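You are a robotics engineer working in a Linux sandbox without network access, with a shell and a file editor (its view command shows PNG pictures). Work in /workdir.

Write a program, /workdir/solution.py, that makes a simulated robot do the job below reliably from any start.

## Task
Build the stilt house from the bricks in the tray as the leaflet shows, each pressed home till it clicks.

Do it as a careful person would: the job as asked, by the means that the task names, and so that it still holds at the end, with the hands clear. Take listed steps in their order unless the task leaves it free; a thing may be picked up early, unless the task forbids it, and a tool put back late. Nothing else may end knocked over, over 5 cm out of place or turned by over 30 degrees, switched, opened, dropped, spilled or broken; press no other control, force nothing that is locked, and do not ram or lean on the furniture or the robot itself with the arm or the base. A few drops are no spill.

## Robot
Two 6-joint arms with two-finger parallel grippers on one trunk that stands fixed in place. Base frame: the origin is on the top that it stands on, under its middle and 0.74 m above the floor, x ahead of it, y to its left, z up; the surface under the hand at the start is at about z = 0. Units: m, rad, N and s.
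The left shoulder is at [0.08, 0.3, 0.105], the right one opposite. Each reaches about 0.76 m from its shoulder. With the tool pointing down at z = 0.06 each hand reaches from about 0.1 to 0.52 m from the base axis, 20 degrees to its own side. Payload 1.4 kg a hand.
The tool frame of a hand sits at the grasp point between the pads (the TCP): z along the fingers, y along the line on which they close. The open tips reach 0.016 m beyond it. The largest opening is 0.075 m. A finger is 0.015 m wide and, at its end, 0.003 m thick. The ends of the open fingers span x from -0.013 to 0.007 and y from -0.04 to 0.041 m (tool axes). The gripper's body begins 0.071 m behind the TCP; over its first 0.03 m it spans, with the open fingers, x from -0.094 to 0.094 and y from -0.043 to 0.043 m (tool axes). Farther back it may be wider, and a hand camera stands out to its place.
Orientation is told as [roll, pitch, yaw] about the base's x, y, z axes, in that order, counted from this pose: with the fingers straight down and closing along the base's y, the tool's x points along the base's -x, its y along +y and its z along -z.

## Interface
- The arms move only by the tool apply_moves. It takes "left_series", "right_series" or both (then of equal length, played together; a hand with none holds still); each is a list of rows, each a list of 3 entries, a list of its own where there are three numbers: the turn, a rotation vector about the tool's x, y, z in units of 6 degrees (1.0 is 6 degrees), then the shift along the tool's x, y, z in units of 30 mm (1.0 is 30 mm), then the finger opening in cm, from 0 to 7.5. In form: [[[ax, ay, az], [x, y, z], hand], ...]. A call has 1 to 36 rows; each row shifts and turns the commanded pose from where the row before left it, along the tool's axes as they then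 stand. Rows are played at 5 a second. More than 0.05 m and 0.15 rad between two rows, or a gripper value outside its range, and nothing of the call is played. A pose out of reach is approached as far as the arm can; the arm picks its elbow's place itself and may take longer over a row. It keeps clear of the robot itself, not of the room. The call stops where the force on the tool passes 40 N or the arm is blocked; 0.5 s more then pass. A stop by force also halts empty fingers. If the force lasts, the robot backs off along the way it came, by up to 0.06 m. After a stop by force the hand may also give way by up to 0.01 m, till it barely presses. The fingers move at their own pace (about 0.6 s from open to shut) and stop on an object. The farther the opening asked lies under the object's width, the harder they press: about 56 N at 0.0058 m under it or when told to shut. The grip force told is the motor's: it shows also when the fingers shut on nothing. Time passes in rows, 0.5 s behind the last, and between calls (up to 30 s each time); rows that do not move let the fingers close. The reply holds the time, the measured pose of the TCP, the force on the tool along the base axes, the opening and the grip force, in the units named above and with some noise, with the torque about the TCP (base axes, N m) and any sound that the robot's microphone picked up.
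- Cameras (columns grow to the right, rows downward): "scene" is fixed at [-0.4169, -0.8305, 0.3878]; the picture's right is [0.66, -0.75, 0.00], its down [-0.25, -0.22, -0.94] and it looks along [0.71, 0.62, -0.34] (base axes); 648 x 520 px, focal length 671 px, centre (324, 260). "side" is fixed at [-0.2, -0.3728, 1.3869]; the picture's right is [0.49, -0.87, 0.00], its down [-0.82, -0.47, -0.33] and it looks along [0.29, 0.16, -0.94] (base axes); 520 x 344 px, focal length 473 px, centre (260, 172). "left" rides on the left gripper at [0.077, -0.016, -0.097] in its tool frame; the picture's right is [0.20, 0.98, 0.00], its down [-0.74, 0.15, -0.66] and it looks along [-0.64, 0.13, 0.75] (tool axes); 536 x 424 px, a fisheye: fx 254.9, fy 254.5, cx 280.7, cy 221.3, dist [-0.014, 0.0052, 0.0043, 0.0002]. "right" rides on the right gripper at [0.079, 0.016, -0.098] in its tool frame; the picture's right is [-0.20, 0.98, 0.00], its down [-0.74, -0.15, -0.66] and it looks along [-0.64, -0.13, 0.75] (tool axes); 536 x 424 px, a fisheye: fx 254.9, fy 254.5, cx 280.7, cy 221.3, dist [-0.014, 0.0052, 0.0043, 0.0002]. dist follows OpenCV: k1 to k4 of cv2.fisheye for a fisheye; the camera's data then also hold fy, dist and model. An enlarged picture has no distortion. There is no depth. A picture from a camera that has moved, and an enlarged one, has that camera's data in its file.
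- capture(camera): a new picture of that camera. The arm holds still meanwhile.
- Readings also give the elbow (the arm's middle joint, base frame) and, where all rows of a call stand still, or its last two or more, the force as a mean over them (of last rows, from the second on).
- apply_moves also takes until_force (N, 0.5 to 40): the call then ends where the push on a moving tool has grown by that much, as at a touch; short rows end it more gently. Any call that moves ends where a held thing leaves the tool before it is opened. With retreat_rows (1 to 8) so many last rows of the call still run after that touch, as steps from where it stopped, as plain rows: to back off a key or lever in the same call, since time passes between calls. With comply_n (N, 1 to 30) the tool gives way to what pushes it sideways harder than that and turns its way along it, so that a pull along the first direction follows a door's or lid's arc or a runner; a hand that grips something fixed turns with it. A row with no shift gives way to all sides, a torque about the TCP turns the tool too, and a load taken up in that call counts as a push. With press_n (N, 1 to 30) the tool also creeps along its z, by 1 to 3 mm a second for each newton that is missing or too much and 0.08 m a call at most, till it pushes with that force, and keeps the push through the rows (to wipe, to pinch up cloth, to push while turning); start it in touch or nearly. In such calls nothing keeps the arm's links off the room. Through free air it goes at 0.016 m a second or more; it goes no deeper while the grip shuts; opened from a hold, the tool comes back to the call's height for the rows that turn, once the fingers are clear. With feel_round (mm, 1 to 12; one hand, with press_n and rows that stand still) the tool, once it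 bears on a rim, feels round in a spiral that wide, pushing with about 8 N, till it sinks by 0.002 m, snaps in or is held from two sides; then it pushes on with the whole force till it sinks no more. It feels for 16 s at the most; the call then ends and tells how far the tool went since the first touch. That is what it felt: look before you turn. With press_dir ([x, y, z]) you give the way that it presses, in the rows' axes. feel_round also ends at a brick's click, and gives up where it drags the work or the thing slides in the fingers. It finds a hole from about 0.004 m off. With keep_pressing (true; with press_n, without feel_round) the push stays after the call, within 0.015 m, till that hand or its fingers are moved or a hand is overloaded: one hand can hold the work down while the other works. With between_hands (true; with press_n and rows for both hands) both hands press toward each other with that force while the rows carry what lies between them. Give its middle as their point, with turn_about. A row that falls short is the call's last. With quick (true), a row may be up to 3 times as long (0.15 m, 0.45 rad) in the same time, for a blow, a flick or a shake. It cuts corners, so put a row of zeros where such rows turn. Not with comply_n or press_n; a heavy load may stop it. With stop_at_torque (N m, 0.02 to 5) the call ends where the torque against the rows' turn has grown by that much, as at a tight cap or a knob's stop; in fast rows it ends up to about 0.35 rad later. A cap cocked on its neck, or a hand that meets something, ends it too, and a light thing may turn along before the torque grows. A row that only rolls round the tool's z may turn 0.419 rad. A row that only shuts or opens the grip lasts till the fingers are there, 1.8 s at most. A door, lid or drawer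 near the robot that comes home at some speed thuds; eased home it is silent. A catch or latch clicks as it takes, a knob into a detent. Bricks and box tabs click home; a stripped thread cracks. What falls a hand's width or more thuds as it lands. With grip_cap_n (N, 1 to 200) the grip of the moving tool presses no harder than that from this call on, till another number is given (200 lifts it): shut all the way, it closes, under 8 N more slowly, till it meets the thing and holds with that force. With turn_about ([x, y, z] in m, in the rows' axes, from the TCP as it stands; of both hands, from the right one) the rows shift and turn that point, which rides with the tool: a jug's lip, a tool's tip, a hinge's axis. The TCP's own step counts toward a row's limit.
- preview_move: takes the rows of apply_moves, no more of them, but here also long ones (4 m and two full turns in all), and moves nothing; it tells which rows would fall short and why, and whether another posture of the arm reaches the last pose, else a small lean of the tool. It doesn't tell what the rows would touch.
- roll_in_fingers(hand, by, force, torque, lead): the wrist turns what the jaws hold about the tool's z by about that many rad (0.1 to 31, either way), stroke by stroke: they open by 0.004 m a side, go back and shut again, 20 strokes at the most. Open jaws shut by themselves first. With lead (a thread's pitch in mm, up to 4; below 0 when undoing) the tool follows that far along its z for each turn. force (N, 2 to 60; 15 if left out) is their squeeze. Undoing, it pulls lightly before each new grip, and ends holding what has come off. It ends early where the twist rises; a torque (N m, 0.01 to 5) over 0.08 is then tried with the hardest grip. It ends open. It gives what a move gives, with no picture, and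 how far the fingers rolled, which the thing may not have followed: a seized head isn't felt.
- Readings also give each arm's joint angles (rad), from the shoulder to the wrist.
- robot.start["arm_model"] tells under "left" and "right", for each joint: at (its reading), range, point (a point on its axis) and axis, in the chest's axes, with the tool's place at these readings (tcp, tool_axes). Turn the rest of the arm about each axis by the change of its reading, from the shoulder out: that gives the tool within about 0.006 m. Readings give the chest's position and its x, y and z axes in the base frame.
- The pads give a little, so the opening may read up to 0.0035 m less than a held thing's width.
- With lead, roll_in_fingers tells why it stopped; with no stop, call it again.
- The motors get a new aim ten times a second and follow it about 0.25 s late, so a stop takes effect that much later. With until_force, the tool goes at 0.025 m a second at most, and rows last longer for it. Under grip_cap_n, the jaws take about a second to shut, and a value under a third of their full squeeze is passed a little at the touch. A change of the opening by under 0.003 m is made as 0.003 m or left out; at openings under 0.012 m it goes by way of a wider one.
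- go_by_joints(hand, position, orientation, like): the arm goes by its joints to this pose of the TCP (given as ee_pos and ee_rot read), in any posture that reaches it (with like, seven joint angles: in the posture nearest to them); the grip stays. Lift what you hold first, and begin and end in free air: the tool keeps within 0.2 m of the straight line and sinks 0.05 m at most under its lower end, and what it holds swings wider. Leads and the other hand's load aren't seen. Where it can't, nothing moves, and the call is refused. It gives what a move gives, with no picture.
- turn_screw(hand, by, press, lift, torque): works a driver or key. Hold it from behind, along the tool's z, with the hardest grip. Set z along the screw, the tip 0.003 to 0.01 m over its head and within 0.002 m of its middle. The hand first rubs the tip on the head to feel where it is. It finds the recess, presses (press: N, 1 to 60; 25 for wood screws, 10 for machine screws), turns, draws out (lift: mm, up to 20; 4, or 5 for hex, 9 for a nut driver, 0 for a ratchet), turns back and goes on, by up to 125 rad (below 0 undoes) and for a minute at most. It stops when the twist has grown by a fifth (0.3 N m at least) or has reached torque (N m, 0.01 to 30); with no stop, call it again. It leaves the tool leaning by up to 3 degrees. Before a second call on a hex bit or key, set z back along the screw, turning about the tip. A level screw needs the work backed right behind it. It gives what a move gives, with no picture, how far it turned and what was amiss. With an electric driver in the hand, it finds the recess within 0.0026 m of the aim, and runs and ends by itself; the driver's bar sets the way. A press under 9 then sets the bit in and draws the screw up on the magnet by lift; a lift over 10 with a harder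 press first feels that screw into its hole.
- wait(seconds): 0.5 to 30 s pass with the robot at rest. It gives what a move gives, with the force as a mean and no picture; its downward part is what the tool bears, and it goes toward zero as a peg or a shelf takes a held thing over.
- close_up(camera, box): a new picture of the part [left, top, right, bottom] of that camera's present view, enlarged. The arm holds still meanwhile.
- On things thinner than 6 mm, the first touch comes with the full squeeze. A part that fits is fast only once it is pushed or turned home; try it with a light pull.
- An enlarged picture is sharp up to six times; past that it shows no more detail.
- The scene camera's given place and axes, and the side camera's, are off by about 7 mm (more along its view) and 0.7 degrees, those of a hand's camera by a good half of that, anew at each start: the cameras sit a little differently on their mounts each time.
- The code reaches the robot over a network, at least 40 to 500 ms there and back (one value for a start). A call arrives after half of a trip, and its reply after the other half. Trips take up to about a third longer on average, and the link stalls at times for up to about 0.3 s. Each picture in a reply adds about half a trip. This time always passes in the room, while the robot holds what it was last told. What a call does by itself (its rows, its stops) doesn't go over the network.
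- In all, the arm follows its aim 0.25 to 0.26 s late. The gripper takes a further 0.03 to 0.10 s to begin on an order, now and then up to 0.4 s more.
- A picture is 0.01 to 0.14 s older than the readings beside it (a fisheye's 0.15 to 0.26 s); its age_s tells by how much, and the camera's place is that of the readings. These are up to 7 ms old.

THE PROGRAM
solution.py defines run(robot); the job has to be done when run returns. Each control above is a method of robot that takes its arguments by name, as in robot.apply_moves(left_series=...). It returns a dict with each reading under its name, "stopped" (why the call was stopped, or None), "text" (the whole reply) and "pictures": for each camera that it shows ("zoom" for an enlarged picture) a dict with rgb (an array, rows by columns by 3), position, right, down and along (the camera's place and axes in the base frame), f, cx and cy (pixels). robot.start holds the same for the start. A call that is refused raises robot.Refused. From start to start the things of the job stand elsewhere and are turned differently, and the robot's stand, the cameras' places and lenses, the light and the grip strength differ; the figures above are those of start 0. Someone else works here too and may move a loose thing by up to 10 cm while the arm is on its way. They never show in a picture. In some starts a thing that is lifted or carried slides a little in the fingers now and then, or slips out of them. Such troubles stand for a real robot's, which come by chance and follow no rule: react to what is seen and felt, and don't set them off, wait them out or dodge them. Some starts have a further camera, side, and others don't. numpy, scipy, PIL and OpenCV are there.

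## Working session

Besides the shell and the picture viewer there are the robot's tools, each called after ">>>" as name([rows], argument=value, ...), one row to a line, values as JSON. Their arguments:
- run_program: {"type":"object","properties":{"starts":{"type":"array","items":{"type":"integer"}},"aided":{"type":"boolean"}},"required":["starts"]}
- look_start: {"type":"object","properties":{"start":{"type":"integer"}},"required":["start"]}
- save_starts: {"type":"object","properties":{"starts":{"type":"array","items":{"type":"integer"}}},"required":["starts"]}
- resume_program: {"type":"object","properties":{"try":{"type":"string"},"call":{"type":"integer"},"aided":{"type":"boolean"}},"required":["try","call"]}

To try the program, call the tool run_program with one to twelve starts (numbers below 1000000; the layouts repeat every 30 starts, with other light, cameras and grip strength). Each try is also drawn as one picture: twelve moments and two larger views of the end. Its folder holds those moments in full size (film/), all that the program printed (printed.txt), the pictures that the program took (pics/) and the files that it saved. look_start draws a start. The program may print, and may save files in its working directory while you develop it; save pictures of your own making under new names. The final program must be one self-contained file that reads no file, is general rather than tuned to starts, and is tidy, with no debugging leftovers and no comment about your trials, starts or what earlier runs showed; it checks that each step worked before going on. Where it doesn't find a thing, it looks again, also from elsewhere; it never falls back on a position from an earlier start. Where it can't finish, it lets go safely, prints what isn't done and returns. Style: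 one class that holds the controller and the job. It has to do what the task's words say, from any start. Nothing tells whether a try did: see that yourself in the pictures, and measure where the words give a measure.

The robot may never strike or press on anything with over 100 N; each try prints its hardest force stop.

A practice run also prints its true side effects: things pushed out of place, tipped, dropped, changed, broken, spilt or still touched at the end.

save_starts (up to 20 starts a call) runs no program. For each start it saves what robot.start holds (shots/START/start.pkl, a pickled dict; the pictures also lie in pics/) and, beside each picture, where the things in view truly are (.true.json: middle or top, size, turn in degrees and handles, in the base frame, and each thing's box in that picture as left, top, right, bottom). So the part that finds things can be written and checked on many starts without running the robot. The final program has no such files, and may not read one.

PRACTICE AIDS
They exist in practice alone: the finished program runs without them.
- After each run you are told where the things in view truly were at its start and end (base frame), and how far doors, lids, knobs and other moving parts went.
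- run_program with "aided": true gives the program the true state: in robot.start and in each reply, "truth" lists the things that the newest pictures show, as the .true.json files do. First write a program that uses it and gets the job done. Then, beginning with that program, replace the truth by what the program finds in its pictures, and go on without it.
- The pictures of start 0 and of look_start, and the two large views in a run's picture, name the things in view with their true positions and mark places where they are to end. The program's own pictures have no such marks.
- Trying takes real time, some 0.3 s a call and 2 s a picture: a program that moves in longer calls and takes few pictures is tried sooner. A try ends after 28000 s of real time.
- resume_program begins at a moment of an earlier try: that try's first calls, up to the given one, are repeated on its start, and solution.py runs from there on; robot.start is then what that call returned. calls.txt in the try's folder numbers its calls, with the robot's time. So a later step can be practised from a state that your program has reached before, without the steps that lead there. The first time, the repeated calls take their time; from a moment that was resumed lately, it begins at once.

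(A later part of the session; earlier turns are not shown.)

```bash
cd /workdir && ls && cat geo.py
```

```text
__pycache__
dbg.py
geo.py
kin.py
lib0.py
pics
runs
shots
solution.py
start0
t1.py
t2.py
t3.py
t4.py
t5.py
tools_sheet.py
v
vis.py
from types import SimpleNamespace as NS

import cv2
import numpy as np
from scipy.optimize import least_squares
from scipy.spatial import ConvexHull

# ---------------------------------------------------------------- rigid motions

EYE = np.eye(4)
DOWN = np.diag([-1.0, 1.0, -1.0])


def rx(a):
    c, s = np.cos(a), np.sin(a)
    return np.array([[1, 0, 0], [0, c, -s], [0, s, c]])


def ry(a):
    c, s = np.cos(a), np.sin(a)
    return np.array([[c, 0, s], [0, 1, 0], [-s, 0, c]])


def rz(a):
    c, s = np.cos(a), np.sin(a)
    return np.array([[c, -s, 0], [s, c, 0], [0, 0, 1]])


def rotation(vector):
    return cv2.Rodrigues(np.array(vector, float))[0]


def rotvec(R):
    v = np.array([R[2, 1] - R[1, 2], R[0, 2] - R[2, 0], R[1, 0] - R[0, 1]]) / 2
    s, c = np.linalg.norm(v), (R[0, 0] + R[1, 1] + R[2, 2] - 1) / 2
    if c < -0.99:
        return cv2.Rodrigues(np.ascontiguousarray(R[:3, :3]))[0].ravel()
    return v * np.arctan2(s, c) / s if s > 1e-9 else v


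def pose(R=EYE[:3, :3], p=(0, 0, 0)):
    T = np.eye(4)
    T[:3, :3], T[:3, 3] = R, p
    return T


def shift(x=0.0, y=0.0, z=0.0):
    return pose(p=(x, y, z))


def inverse(T):
    return pose(T[:3, :3].T, -T[:3, :3].T @ T[:3, 3])


def apply(T, points):
    return np.asarray(points) @ T[:3, :3].T + T[:3, 3]


def nudge(x):
    """The pose for a small turn x[:3] and shift x[3:]."""
    return pose(rotation(x[:3]), x[3:])


def gap(A, B):
    """The turn and shift that lead from pose A to pose B, in A's axes."""
    D = inverse(A) @ B
    return np.r_[rotvec(D), D[:3, 3]]


def heading(T):
    return np.arctan2(T[1, 0], T[0, 0])


def wrap(a, period=2 * np.pi):
    return (a + period / 2) % period - period / 2


def norm(v):
    return np.linalg.norm(v, axis=-1)


# ---------------------------------------------------------------- shapes

PITCH, BRICK, PLATE, PLAY = 0.016, 0.0192, 0.0064, 0.0002
STUD_HEIGHT, STUD_RADIUS, HOLE_RADIUS = 0.0045, 0.0046, 0.0028
SLOPE_LIP = 0.0064
WINDOW_SIDE, WINDOW_SILL, WINDOW_LINTEL = 0.005, 0.006, 0.006


def planes_of(corners):
    return np.unique(ConvexHull(corners).equations.round(7), axis=0)


def line_points(a, b, step=0.0015):
    a, b = np.array(a, float), np.array(b, float)
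    n = max(2, int(norm(b - a) / step))
    return a + (np.arange(n)[:, None] + 0.5) / n * (b - a), np.tile((b - a) / norm(b - a), (n, 1))


def make_shape(nx, ny, height, slope=False, window=False):
    """A brick of nx by ny studs about the middle of its underside; a slope falls toward +x.

    edges holds points on its visible edges, each with its tangent and, where one side of the
    edge is known to be the brighter, the way to that side.
    """
    a, b = nx * PITCH / 2 - PLAY, ny * PITCH / 2 - PLAY
    top = [(a, SLOPE_LIP), (PITCH - nx * PITCH / 2, height)] if slope else [(a, height)]
    profile = [(-a, 0), (a, 0)] + top + [(-a, height)]
    outlines = [profile]
    if window:
        w, lo, hi = a - WINDOW_SIDE, WINDOW_SILL, height - WINDOW_LINTEL
        outlines.append([(-w, lo), (w, lo), (w, hi), (-w, hi)])
    lines = [((x, -b, z), (x, b, z)) for x, z in profile]
    lines += [((x0, y, z0), (x1, y, z1)) for o in outlines for y in (-b, b)
              for (x0, z0), (x1, z1) in zip(o, o[1:] + o[:1])]
    edges = [np.c_[p, t, 0 * p] for p, t in (line_points(*line) for line in lines)]
    studs = PITCH * np.array([(i - (nx - 1) / 2, j - (ny - 1) / 2)
                              for i in range(1 if slope else nx) for j in range(ny)])
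    rim = height + STUD_HEIGHT
    for radius, z, n, side in ((STUD_RADIUS, rim, 14, -1), (HOLE_RADIUS, rim, 12, 1), (STUD_RADIUS, height, 10, 1)):
        t = (np.arange(n) + 0.5) * 2 * np.pi / n
        out, along = np.c_[np.cos(t), np.sin(t), 0 * t], np.c_[-np.sin(t), np.cos(t), 0 * t]
        edges += [np.c_[out * radius + (x, y, z), along, side * out] for x, y in studs]
    corners = np.array([(x, y, z) for x, z in profile for y in (-b, b)])
    turns = 1 if slope else 4 if nx == ny else 2
    return NS(edges=np.vstack(edges), corners=corners, planes=planes_of(corners), studs=studs,
              half=np.array([a, b]), height=height, turns=turns, slope=slope, window=window)


def make_shapes():
    return {
    "green": make_shape(8, 8, PLATE),
    "brown": make_shape(2, 2, BRICK),
    "beige": make_shape(6, 3, PLATE),
    "white": make_shape(4, 1, 2 * BRICK, window=True),
    "yellow": make_shape(4, 1, 2 * BRICK, window=True),
    "red": make_shape(3, 4, BRICK, slope=True),
    "black": make_shape(4, 2, PLATE),
    "grey": make_shape(2, 2, BRICK, slope=True),
    "blue": make_shape(2, 2, BRICK),
}
SHAPES = make_shapes()

# The outline of the finger on the tool's +y side as the hand camera sees it; y counts from its pad.
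FINGER_OUTLINE = 1e-3 * np.array([(6.7, 21.6, -45), (6.6, 7.7, -11.2), (6.7, 2.9, 16), (6.7, 0, 16),
                                  (-5.9, 0, 16), (-32.6, 0.9, -15)])
# Cuts through that finger: z, its front and back along x, its thickness.
FINGER_CUTS = 1e-3 * np.array([(16, 6.7, -5.9, 2.9), (-11.2, 6.7, -29.5, 7.7), (-33, 6.7, -52, 16.6),
                               (-46, 6.7, -94, 22), (-62, 6.7, -94, 23)])
TIP = 0.016


def finger_edges(width):
    edges = []
    for side in (1, -1):
        outline = (FINGER_OUTLINE + (0, width / 2, 0)) * (1, side, 1)
        outward = [(0, side, 0), (0, side, 0), (1, 0, 1), (0, -side, 0), (0, -side, 0)]
        for a, b, out in zip(outline, outline[1:], outward):
            p, t = line_points(a, b, 0.001)
            edges.append(np.c_[p, t, np.tile(out, (len(p), 1))])
    return np.vstack(edges)


def finger_solids(width, grow=0.001):
    """Convex pieces that hold the fingers and the gripper's body, in the tool frame."""
    pieces = [[(x, y, z) for x in (0.008, -0.096) for y in (-0.045, 0.045) for z in (-0.056, -0.2)]]
    for side in (1, -1):
        for pair in zip(FINGER_CUTS, FINGER_CUTS[1:]):
            pieces.append([(x, side * (width / 2 + y), z + grow) for z, front, back, thick in pair
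                           for x in (front + grow, back - grow) for y in (-grow, thick + grow)])
    return [NS(corners=np.array(c), planes=planes_of(c), studs=()) for c in pieces]


def hidden(shape, T, points):
    """Which points a shape at T hides from an eye at the origin."""
    back = inverse(T)
    local, eye = apply(back, points), back[:3, 3]
    planes = shape.planes
    at_eye, at_point = planes[:, :3] @ eye + planes[:, 3] + 5e-5, local @ planes[:, :3].T + planes[:, 3] + 5e-5
    out = ~((at_eye >= 0) & (at_point >= 0)).any(1)
    at_point = at_point[out]
    t = at_eye / (at_eye - at_point + 1e-12)
    out[out] = (np.where((at_eye > 0) & (at_point < 0), t, 0).max(1)
                < np.where((at_eye < 0) & (at_point > 0), t, 1).min(1))
    if len(shape.studs):
        ray = local - eye
        t = (np.array([shape.height, shape.height + STUD_HEIGHT - 5e-5]) - eye[2]) / (ray[:, 2:] + 1e-12)
        lo, hi = np.clip(t.min(1), 0, 1), np.clip(t.max(1), 0, 1)
        start, run = eye[:2] + lo[:, None] * ray[:, :2], (hi - lo)[:, None] * ray[:, :2]
        i = np.flatnonzero((hi > lo) & ~out & (np.abs(start) < shape.half + 0.01).all(1))
        to_stud, run = shape.studs[None] - start[i, None], run[i, None]
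        s = np.clip((to_stud * run).sum(2) / ((run ** 2).sum(2) + 1e-14), 0, 1)
        out[i] = (norm(to_stud - s[..., None] * run) < STUD_RADIUS - 5e-5).any(1)
    return out


def moved_edges(T, edges):
    R = T[:3, :3].T
    return np.c_[apply(T, edges[:, :3]), edges[:, 3:6] @ R, edges[:, 6:] @ R]


# ---------------------------------------------------------------- pictures

def project(picture, points):
    """Pixels of points given in the camera's frame."""
    x, y, z = np.moveaxis(np.asarray(points), -1, 0)
    if "dist" in picture:
        r = np.hypot(x, y) + 1e-12
        t = np.arctan2(r, z)
        scale = t * (1 + sum(k * t ** (2 * i + 2) for i, k in enumerate(picture["dist"]))) / r
    else:
        scale = 1 / np.maximum(z, 1e-6)
    return np.stack([picture["cx"] - 0.5 + picture["f"] * x * scale,
                     picture["cy"] - 0.5 + picture.get("fy", picture["f"]) * y * scale], -1)


def sample(image, pixels):
    pixels = pixels.astype(np.float32)
    return cv2.remap(image, pixels[..., 0], pixels[..., 1], cv2.INTER_LINEAR, borderMode=cv2.BORDER_REPLICATE)


def make_patch(view, centre, radius, scale):
    """The part of a view round a point, as if seen head-on at so many pixels a metre."""
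    aim = apply(inverse(view.camera), centre)
    ahead = aim / norm(aim)
    right = np.cross((0, 1, 0), ahead)
    right /= norm(right)
    R = np.c_[right, np.cross(ahead, right), ahead]
    half, f = int(radius * scale), scale * norm(aim)
    grid = (np.arange(2 * half) + 0.5 - half) / f
    pixels = project(view.picture, np.stack(np.broadcast_arrays(grid[None], grid[:, None], 1.0), -1) @ R.T)
    source = view.picture["rgb"].astype(np.float32)
    shrink = norm(pixels[half, half + 1] - pixels[half, half])
    source = cv2.GaussianBlur(source, (0, 0), max(0.6, 0.8 * shrink))
    valid = ((pixels > 1) & (pixels < np.array(source.shape[1::-1]) - 2)).all(-1)
    rgb = sample(source, pixels)
    log = np.log(rgb + 20)
    light = np.log(rgb.mean(2) + 20)
    tones = np.dstack([light, (log[..., 0] - log[..., 1]) * 1.2, (log[..., 0] + log[..., 1]) * 0.7 - log[..., 2] * 1.4])
    valid = cv2.erode(valid.astype(np.uint8), np.ones((7, 7), np.uint8), borderValue=0)
    return NS(camera=view.camera @ pose(R), lens=dict(f=f, cx=half, cy=half), rgb=rgb, tones=tones, valid=valid,
              scale=scale, cache={})


def seen_edges(patch, edges, T, solids):
    """Those edge points of a model at T that lie in the patch and that no (shape, pose) hides."""
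    back = inverse(patch.camera)
    points = apply(back @ T, edges[:, :3])
    pixels = np.clip(project(patch.lens, points), 0, len(patch.valid) - 1).astype(int)
    keep = np.flatnonzero((patch.valid[pixels[:, 1], pixels[:, 0]] > 0) & (points[:, 2] > 0.02))
    for shape, place in solids:
        keep = keep[~hidden(shape, back @ place, points[keep])]
    return edges[keep]


def edge_pixels(patch, edges, T):
    """Pixels of edge points, their normals (toward the brighter side) and whether that side is known."""
    e = moved_edges(inverse(patch.camera) @ T, edges)
    pixels = project(patch.lens, e[:, :3])
    along = project(patch.lens, e[:, :3] + 1e-4 * e[:, 3:6]) - pixels
    normals = along[:, ::-1] * (-1, 1) / (norm(along)[:, None] + 1e-12)
    side = ((project(patch.lens, e[:, :3] + 1e-4 * e[:, 6:]) - pixels) * normals).sum(1)
    return pixels, normals * np.where(side < 0, -1, 1)[:, None], edges[:, 6:].any(1)


def saturate(contrast):
    return contrast / (contrast + 0.12)


def find_edges(patch, pixels, normals, signed, reach):
    """Offset and strength of the likeliest edge along each normal."""
    steps = np.arange(-reach - 2, reach + 3)
    line = pixels[:, None] + steps[:, None] * normals[:, None]
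    across = normals[:, None, ::-1] * (1, -1)
    profile = sum(sample(patch.tones, line + k * across) for k in (-1.5, 0, 1.5)) / 3
    slope = profile[:, 2:] - profile[:, :-2]
    strength = np.where(signed[:, None], np.maximum(slope[..., 0], -0.25 * slope[..., 0]), norm(slope))
    inner = strength[:, 1:-1]
    score = ((inner >= strength[:, :-2]) & (inner > strength[:, 2:])) * saturate(inner)
    score = score * np.exp(-0.5 * (steps[2:-2] / (0.6 * reach)) ** 2)
    i, j = np.arange(len(pixels)), score.argmax(1)
    a, b, c = strength[i, j], strength[i, j + 1], strength[i, j + 2]
    found = score[i, j] > 0
    return (steps[j + 2] + 0.5 * (a - c) / np.minimum(a - 2 * b + c, -1e-6)) * found, b * found


def refine(sights, T, prior, spread, reaches=(5, 4, 3, 2, 2)):
    """Fit a model's pose to the edges in one or more (patch, edge points).

    spread tells how far the pose may lie from prior: three turns and three shifts, in its axes.
    """
    stiffness = 4 / np.square(spread)
    for reach in reaches:
        matches = []
        for patch, edges in sights:
            pixels, normals, signed = edge_pixels(patch, edges, T)
            offsets, strength = find_edges(patch, pixels, normals, signed, reach)
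            matches.append((normals, (pixels * normals).sum(1) + offsets, saturate(strength) * (strength > 0.02)))
        for _ in range(3):
            A, b, merits = np.zeros((6, 6)), stiffness * gap(T, prior), []
            for (patch, edges), (normals, wanted, trust) in zip(sights, matches):
                to_camera = inverse(patch.camera) @ T
                points = apply(to_camera, edges[:, :3])
                miss = wanted - (project(patch.lens, points) * normals).sum(1)
                pull = np.c_[normals, -(normals * points[:, :2]).sum(1) / points[:, 2]]
                pull = patch.lens["f"] / points[:, 2:] * pull @ to_camera[:3, :3]
                J = np.c_[np.cross(edges[:, :3], pull), pull]
                weighted = J.T * trust / (1 + (miss / (0.3 * reach)) ** 2)
                A, b = A + weighted @ J, b + weighted @ miss
                merits.append(trust * np.exp(-0.5 * (miss / 0.8) ** 2))
            T = T @ nudge(np.linalg.solve(A + np.diag(stiffness), b))
    merits = np.concatenate(merits)
    return NS(T=T, score=merits.mean(), merits=merits, information=A / 4, count=len(merits))


def responses(patch, margin):
    """Half-size maps of how well an edge fits each pixel: 16 signed directions, then 8 unsigned."""
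    if margin not in patch.cache:
        small = cv2.resize(patch.tones, None, fx=0.5, fy=0.5, interpolation=cv2.INTER_AREA)
        gx, gy = cv2.Sobel(small, -1, 1, 0) / 4, cv2.Sobel(small, -1, 0, 1) / 4
        grey, full = np.hypot(gx[..., 0], gy[..., 0]) + 1e-4, np.sqrt((gx ** 2 + gy ** 2).sum(2)) + 1e-4
        angles = np.arange(16) * np.pi / 8
        maps = [np.maximum((gx[..., 0] * np.cos(a) + gy[..., 0] * np.sin(a)) / grey, 0) ** 3 * saturate(grey)
                for a in angles]
        maps += [(norm(gx * np.cos(a) + gy * np.sin(a)) / full) ** 4 * saturate(full) for a in angles[:8]]
        valid = patch.valid[::2, ::2]
        maps = [cv2.GaussianBlur(m, (0, 0), 0.8) - 0.8 * cv2.GaussianBlur(m, (0, 0), 5) for m in maps]
        patch.cache[margin] = np.array([np.pad(m * valid, margin) for m in maps], np.float32)
    return patch.cache[margin]


def slide(patch, edges, T, reach):
    """Shift a model across the patch to where its edges fit best: the score and the pose."""
    margin = int(reach * patch.scale / 2)
    maps = responses(patch, margin)
    edges = edges[::max(1, len(edges) // 400)]
    pixels, normals, signed = edge_pixels(patch, edges, T)
    bins = np.round(np.arctan2(normals[:, 1], normals[:, 0]) * 8 / np.pi).astype(int)
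    bins = np.where(signed, bins % 16, 16 + bins % 8)
    cells = np.clip(np.round(pixels / 2 - 0.25), 0, len(patch.valid) // 2 - 1).astype(int)
    total = np.zeros((2 * margin + 1,) * 2, np.float32)
    for k, (x, y) in zip(bins, cells):
        total += maps[k, y:y + 2 * margin + 1, x:x + 2 * margin + 1]
    row, column = np.unravel_index(total.argmax(), total.shape)
    depth = apply(inverse(patch.camera) @ T, edges[:, :3].mean(0))[2]
    step = patch.camera[:3, :2] @ (np.array([column, row]) - margin) * 2 * depth / patch.lens["f"]
    return total.max() / len(edges), shift(*step) @ T
```

```bash
cd /workdir && cat kin.py && cat lib0.py && cat dbg.py && cat t5.py && cat tools_sheet.py
```

```text
from lib0 import *
def rx(a): c,s=np.cos(a),np.sin(a); return np.array([[1,0,0],[0,c,-s],[0,s,c]])
def ry(a): c,s=np.cos(a),np.sin(a); return np.array([[c,0,s],[0,1,0],[-s,0,c]])
def rz(a): c,s=np.cos(a),np.sin(a); return np.array([[c,-s,0],[s,c,0],[0,0,1]])
SG={'right':1,'left':-1}
LIM=np.array([[-2.58309,3.01942],[-1.53589,2.05949],[0.03491,3.05433],[-1.53589,1.53589],[0.03491,3.10669],[-2.05949,2.05949]])
L1=0.264; FORE=np.array([-0.06,0,0.245]); L3=0.074; TOOL=np.array([0.044,0,0.1663])
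def fk(h,q):
    s=SG[h]; A=rz(s*q[0]); p=np.array([0.02,0,0.105])+ry(q[1])@[0,0,L1]+ry(q[1]+q[2])@FORE+ry(q[1]+q[2]+q[3])@[0,0,L3]
    R=A@ry(q[1]+q[2]+q[3]-np.pi)@rx(-s*(q[4]-np.pi/2))@rz(-s*q[5])@DOWN
    return pose(R,np.array([0.06,-0.3*s,0])+A@p+R@TOOL)
def ik(h,T):
    s=SG[h]; W=T[:3,3]-T[:3,:3]@TOOL-[0.06,-0.3*s,0]; psi=np.arctan2(W[1],W[0])
    M=rz(-psi)@T[:3,:3]@DOWN
    b=np.arcsin(np.clip(-M[1,2],-1,1)); a=np.arctan2(M[0,2],M[2,2]); c=np.arctan2(M[1,0],M[1,1])
    r=np.hypot(W[0],W[1])-0.02+L3*np.sin(a); z=W[2]-0.105+L3*np.cos(a)
    L2=np.linalg.norm(FORE); k=(r*r+z*z-L1*L1-L2*L2)/(2*L1*L2)
    if abs(k)>1: return None
    e=np.arccos(k); q1=np.arctan2(r,z)-np.arctan2(L2*np.sin(e),L1+L2*k); q2=e-np.arctan2(FORE[0],FORE[2])
    return np.array([s*psi,q1,q2,a+np.pi-q1-q2,np.pi/2-s*b,-s*c])
def margin(q): return -1 if q is None else min((q-LIM[:,0]).min(),(LIM[:,1]-q).min())
def q_of(r,h): return np.delete(r[h+'_joint angles'],2)
def read_of(r,h):
    a=r[h+'_ee_rot']; return tool(r[h+'_ee_pos'],a[2],a[1],a[0])
if __name__=='__main__':
    np.set_printoptions(precision=4,suppress=True,linewidth=200)
    d=pickle.load(open('runs/006_start9/data.pkl','rb'))
    for h,c,r in d['log'][::5]+[('left',0,d['log'][0][2])]:
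        T=read_of(r,h); q=q_of(r,h); F=fk(h,q)
        print((F[:3,3]-T[:3,3])*1000,vr(F[:3,:3]@T[:3,:3].T),ik(h,T)-q)
import numpy as np, cv2, pickle
from scipy.spatial.transform import Rotation as Rot
DOWN=np.diag([-1.,1,-1])
def rv(v): return Rot.from_rotvec(v).as_matrix()
def vr(R): return Rot.from_matrix(R).as_rotvec()
def pose(R=np.eye(3),p=(0,0,0)):
    T=np.eye(4); T[:3,:3]=R; T[:3,3]=p; return T
def inv(T): return pose(T[:3,:3].T,-T[:3,:3].T@T[:3,3])
def rz(a): return rv([0,0,a])
def tool(p,yaw=0,pitch=0,roll=0): return pose(Rot.from_euler('xyz',[roll,pitch,yaw]).as_matrix()@DOWN,p)
def campose(pic): return pose(np.array([pic['right'],pic['down'],pic['along']]).T,pic['position'])
class Bot:
    def __init__(s,robot):
        s.robot=robot; s.r=dict(robot.start); s.grip={'left':7.5,'right':7.5}; s.log=[]; s.shots=[]
        s.cmd={h:s.read(h) for h in s.grip}
    def read(s,h):
        a=s.r[h+'_ee_rot']; return tool(s.r[h+'_ee_pos'],a[2],a[1],a[0])
    def rows(s,h,goals,step=0.035,turn=0.12,n=None):
        rows=[]; T=s.cmd[h]
        for G in goals:
            d=G[:3,3]-T[:3,3]; w=vr(T[:3,:3].T@G[:3,:3])
            k=n or max(1,int(np.ceil(max(np.linalg.norm(d)/step,np.linalg.norm(w)/turn))))
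            A=T
            for i in range(1,k+1):
                B=pose(T[:3,:3]@rv(w*i/k),T[:3,3]+d*i/k)
                D=inv(A)@B; A=B
                rows.append([list(map(float,vr(D[:3,:3])/np.radians(6))),list(map(float,D[:3,3]/0.03)),float(s.grip[h])])
            T=G
        s.cmd[h]=T
        return rows
    def play(s,h,rows,**k):
        for i in range(0,len(rows),36):
            r=s.robot.apply_moves(**{h+'_series':rows[i:i+36]},**k)
            s.r.update(r); s.last=r
            s.log.append((h,s.cmd[h].copy(),{a:b for a,b in r.items() if a not in('pictures','text')}))
            if r['stopped']: print('STOP',r['stopped']); break
        return r
    def go(s,h,*G,hold=0,step=0.035,turn=0.12,n=None,**k):
        return s.play(h,s.rows(h,G,step,turn,n)+[[[0,0,0],[0,0,0],float(s.grip[h])]]*hold,**k)
    def zoom(s,cam,box,tag=None):
        r=s.robot.close_up(camera=cam,box=[float(b) for b in box]); p=r['pictures']['zoom']
        s.shots.append(dict(pic=p,cam=cam,tag=tag,box=box,r={a:b for a,b in s.r.items() if a not in('pictures','text')},truth=r.get('truth')))
        return p
    def snap(s,cam,tag=None):
        r=s.robot.capture(camera=cam); p=r['pictures'][cam]
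        s.shots.append(dict(pic=p,cam=cam,tag=tag,r={a:b for a,b in s.r.items() if a not in('pictures','text')},truth=r.get('truth')))
        return p
    def save(s): pickle.dump(dict(log=s.log,shots=s.shots,start={a:b for a,b in s.robot.start.items()}),open('data.pkl','wb'))
def fish(cam,P):
    X=(inv(campose(cam))@np.c_[np.atleast_2d(P),np.ones(len(np.atleast_2d(P)))].T)[:3].T
    r=np.hypot(X[:,0],X[:,1]); th=np.arctan2(r,X[:,2])
    if 'dist' in cam:
        k=cam['dist']; td=th*(1+k[0]*th**2+k[1]*th**4+k[2]*th**6+k[3]*th**8)
    else: td=np.tan(th)
    return np.c_[cam['cx']+cam['f']*td*X[:,0]/r,cam['cy']+cam.get('fy',cam['f'])*td*X[:,1]/r]
from geo import *
import pickle
from tools_sheet import sheet
def campose(p): return pose(np.array([p['right'],p['down'],p['along']]).T,p['position'])
def truth_pose(t): return pose(rz(np.radians(t['yaw'])),[t['centre'][0],t['centre'][1],t['foot_top_z'][0]])
def show(patch,z=2,gam=.6): return cv2.resize((255*(patch.rgb[...,::-1]/255.)**gam).astype('uint8'),None,fx=z,fy=z,interpolation=cv2.INTER_CUBIC)
def dots(im,patch,edges,T,col=(0,255,255),merits=None):
    z=im.shape[0]/len(patch.valid)
    for i,u in enumerate((edge_pixels(patch,edges,T)[0]+.5)*z-.5):
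        c=col if merits is None or merits[i]>.15 else (255,0,255)
        cv2.circle(im,(int(round(u[0]*8)),int(round(u[1]*8))),7,c,-1,cv2.LINE_AA,3)
    return im
from dbg import *; import time
from kin import read_of,q_of,fk,ik
np.set_printoptions(precision=2,suppress=True,linewidth=200)
res={}
for st in(0,18,10):
  d=pickle.load(open(f'runs/008_start{st}/data.pkl','rb')); P0=truth_pose([t for t in d['start']['truth'] if 'green' in t['name']][0])
  for h in('right','left'):
    S=[s for s in d['shots'] if s['tag'][0]=='fing' and s['cam']==h]
    M=inverse(read_of(S[0]['r'],h))@campose(S[0]['pic']); t0=time.time()
    pa=[(make_patch(NS(picture=s['pic'],camera=M),(0,0,0),.06,3000),s['r'][h+'_width']) for s in(S[0],S[2])]
    si=[(p,seen_edges(p,finger_edges(w),EYE,[])) for p,w in pa]
    ray=M[:3,3]/norm(M[:3,3])
    sc,T=max((slide(si[0][0],si[0][1],shift(*ray*k),.014) for k in np.arange(-.012,.0121,.002)),key=lambda a:a[0])
    f=refine(si,T,EYE,[.007]*3+[.005]*3); M2=inverse(f.T)@M
    print(st,h,'%.2f %.2f'%(sc,f.score),(M2[:3,3]-M[:3,3])*1000,rotvec(M[:3,:3].T@M2[:3,:3])*1000,'%.1fs'%(time.time()-t0))
    R=[];E=EYE
    for s in d['shots']:
        if s['tag'][0]!='plate' or s['cam']!=h: continue
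        t0=time.time(); tool=campose(s['pic'])@inverse(M); v=NS(picture=s['pic'],camera=E@tool@M2); G=SHAPES['green']
        occ=[(a,E@tool) for a in finger_solids(.075)]
        p=make_patch(v,P0[:3,3],.11,1500); e=seen_edges(p,G.edges,P0,occ+[(G,P0)]); ray=(v.camera[:3,3]-P0[:3,3])
        e=e[(~e[:,6:].any(1))|(np.arange(len(e))%3==0)]
        c=sorted((slide(p,e,shift(*ray*k)@P0@pose(rz(y)),.025 if not R else .012) for k in(-.06,-.03,0,.03,.06) for y in np.radians([-4,-2,0,2,4])),key=lambda a:-a[0])
        fs=[]
        for sc,T in c[:4]:
            T=refine([(p,e)],T,P0,[.05]*3+[.03]*3).T; fs.append(refine([(p,e)],T,P0,[.05]*3+[.03]*3))
        T=max(fs,key=lambda f:f.score).T
        p=make_patch(v,T[:3,3],.1,3000); e=seen_edges(p,G.edges,T,occ+[(G,T)])
        f=refine([(p,e)],T,P0,[.05]*3+[.03]*3); Ei=P0@inverse(f.T)@E
        if f.score>.3: E=Ei
        R.append(dict(q=ik(h,tool),tool=Ei@tool,X=inverse(v.camera)@f.T,score=f.score,A=f.information,F=s['r'][h+'_ft_force'],Tq=s['r'][h+'_torque'],body=f.merits[~e[:,6:].any(1)].mean()))
    print('   ',np.array([r['score'] for r in R])); print('   ',np.array([r['body'] for r in R]),'%.1fs'%(time.time()-t0))
    res[st,h]=(R,M2,P0)
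pickle.dump(res,open('v/cal.pkl','wb'))
import cv2,numpy as np,sys,os
def sheet(ims,cols,w=None,labels=None):
    h0,w0=ims[0].shape[:2]
    if w is None: w=w0
    h=int(h0*w/w0)
    out=[]
    for i,im in enumerate(ims):
        im=cv2.resize(im,(w,h),interpolation=cv2.INTER_AREA if w<w0 else cv2.INTER_CUBIC)
        if labels: cv2.putText(im,str(labels[i]),(4,16),0,0.55,(0,255,255),2)
        out.append(im)
    while len(out)%cols: out.append(np.zeros_like(out[0]))
    return np.vstack([np.hstack(out[i:i+cols]) for i in range(0,len(out),cols)])
```

```bash
cd /workdir && cat solution.py && ls v shots/0 shots/0/* runs runs/008_start0 && cat shots/0/pics/000_scene.true.json | head -c 1500
```

```text
import sys; sys.path.insert(0,'/workdir')
from kin import *
def run(robot):
    b=Bot(robot); sc=robot.start['pictures']['scene']; truth=robot.start['truth']
    g=np.array([t['centre'] for t in truth if 'green' in t['name']][0])
    def jgo(h,G,hold=1):
        q0=ik(h,b.cmd[h]); q1=ik(h,G); n=int(np.ceil(np.abs(q1-q0).max()/0.075))+2
        while True:
            rows=b.rows(h,[fk(h,q0+(q1-q0)*(1-np.cos(np.pi*i/n))/2) for i in range(1,n+1)],n=1)
            if max(np.linalg.norm(r[0]) for r in rows)<1.4 and max(np.linalg.norm(r[1]) for r in rows)<1.5: break
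            b.cmd[h]=fk(h,q0); n+=2
        b.play(h,rows+[[[0,0,0],[0,0,0],b.grip[h]]]*hold)
    rng=np.random.default_rng(1)
    for h in('right','left'):
        s=SG[h]; mount=inv(b.read(h))@campose(robot.start['pictures'][h]); fe=dict(robot.start['pictures'][h])
        def box_of(P,rad):
            C=b.read(h)@mount
            c=dict(fe,position=C[:3,3],right=C[:3,0],down=C[:3,1],along=C[:3,2])
            u=fish(c,P)[0]; d=np.linalg.norm(np.array(P)-C[:3,3]); w=255*rad/d
            return np.clip([u[0]-w,u[1]-w,u[0]+w,u[1]+w],0,[536,424,536,424])
        r=robot.go_by_joints(hand=h,position=list(b.r[h+'_ee_pos']),orientation=[0,0,0]); b.cmd[h]=tool(b.r[h+'_ee_pos']); b.r.update(r)
        jgo(h,tool([0.08,-0.55*s,0.1],-1.6*s))
        for w in(7.5,6,4.5,3,1.5,0):
            b.grip[h]=w; b.go(h,b.cmd[h],hold=3)
            b.zoom(h,[170,120,400,350],('fing',w))
        b.grip[h]=7.5
        if h=='right':
            v=np.array([0.16,-0.55])-sc['position'][:2]; a=np.arctan2(v[1],v[0])
            for yaw in(a-np.pi/2,a-np.pi,a-np.pi*.75,a):
                P=np.array([0.16,-0.55,0.16]); G=tool(P,yaw)
                if margin(ik(h,G))<0.02: continue
                jgo(h,G,3); u=fish(sc,P+[0,0,0.03])[0]; d=np.linalg.norm(P-sc['position']); w=sc['f']*0.085/d
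                b.zoom('scene',np.clip([u[0]-w*1.25,u[1]-w,u[0]+w*1.25,u[1]+w],0,[648,520,648,520]),('grip',yaw))
        jgo(h,tool([0.3,-0.3*s,0.13]))
        k=0
        while k<(26 if h=='right' else 12):
            if h=='right':
                P=np.r_[g[:2]+[rng.uniform(-.13,-.02),rng.uniform(-.15,.12)],rng.uniform(0.07,0.16)]; yaw=rng.uniform(-1.2,1.8)
            else:
                P=np.r_[rng.uniform(.2,.32),rng.uniform(-.08,.12),rng.uniform(0.1,0.17)]; yaw=rng.uniform(-2.6,-.6)
            G=tool(P,yaw,rng.uniform(-.2,.2),rng.uniform(-.15,.15))
            X=inv(G@mount)@np.r_[g,1]
            if margin(ik(h,G))<0.05 or X[2]<np.linalg.norm(X[:3])*np.cos(0.6) or X[1]>0.1*X[2]: continue
            k+=1; jgo(h,G,2); b.zoom(h,box_of(g,0.085),('plate',))
        jgo(h,tool([0.25,-0.45*s,0.14],-.5*s))
    b.save()
shots/0/start.pkl

runs:
002_start1
004_start1
005_start0
006_start0
006_start9
007_start0
008_start0
008_start10
008_start18

runs/008_start0:
calls.txt
data.pkl
film
film.png
pics
printed.txt
solution.py

shots/0:
pics
start.pkl

shots/0/pics:
000_left.json
000_left.png
000_left.true.json
000_right.json
000_right.png
000_right.true.json
000_scene.json
000_scene.png
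000_scene.true.json
000_side.json
000_side.png
000_side.true.json

v:
a.png
b.png
cal.pkl
fing.pkl
platefits.pkl
scene0.png
scene1.png
scene2.png
{"time_s": 0.0, "things": [{"name": "green base plate", "centre": [0.324, -0.205, 0.009], "size": [0.128, 0.128, 0.011], "yaw": 77.0, "tilt": 0, "foot_top_z": [0.004, 0.015], "box": [301, 259, 394, 306]}, {"name": "brown two-by-two brick", "centre": [0.226, -0.62, 0.012], "size": [0.032, 0.032, 0.023], "yaw": 90.0, "tilt": 0, "foot_top_z": [0.0, 0.023], "box": [552, 381, 595, 419]}, {"name": "brown two-by-two brick", "centre": [0.189, -0.429, 0.016], "size": [0.032, 0.032, 0.023], "yaw": -92.0, "tilt": 0, "foot_top_z": [0.004, 0.027], "box": [387, 337, 424, 369]}, {"name": "brown two-by-two brick", "centre": [0.252, -0.016, 0.016], "size": [0.032, 0.032, 0.023], "yaw": 84.0, "tilt": 0, "foot_top_z": [0.004, 0.027], "box": [206, 250, 230, 271]}, {"name": "brown two-by-two brick", "centre": [0.252, -0.554, 0.016], "size": [0.032, 0.032, 0.023], "yaw": -5.0, "tilt": 0, "foot_top_z": [0.004, 0.027], "box": [506, 351, 546, 384]}, {"name": "beige three-by-six building plate", "centre": [0.317, -0.492, 0.009], "size": [0.096, 0.048, 0.011], "yaw": 92.0, "tilt": 0, "foot_top_z": [0.004, 0.015], "box": [460, 319, 546, 355]}, {"name": "beige three-by-six building plate", "centre": [0.353, 0.087, 0.009], "size": [0.096, 0.048, 0.011], "yaw": 78.0, "tilt": 0, "foot_top_z": [0.004, 0.015], "box": [202, 227, 242, 249]}, {"name": "white one-by-four window frame", "centre": [0.203, 0.049, 0.025], "size": [0.064, 0.016, 0.043], "yaw": 159.0, "tilt": 0, "foot_top_z": [0.004, 0.047], "box": [15
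```

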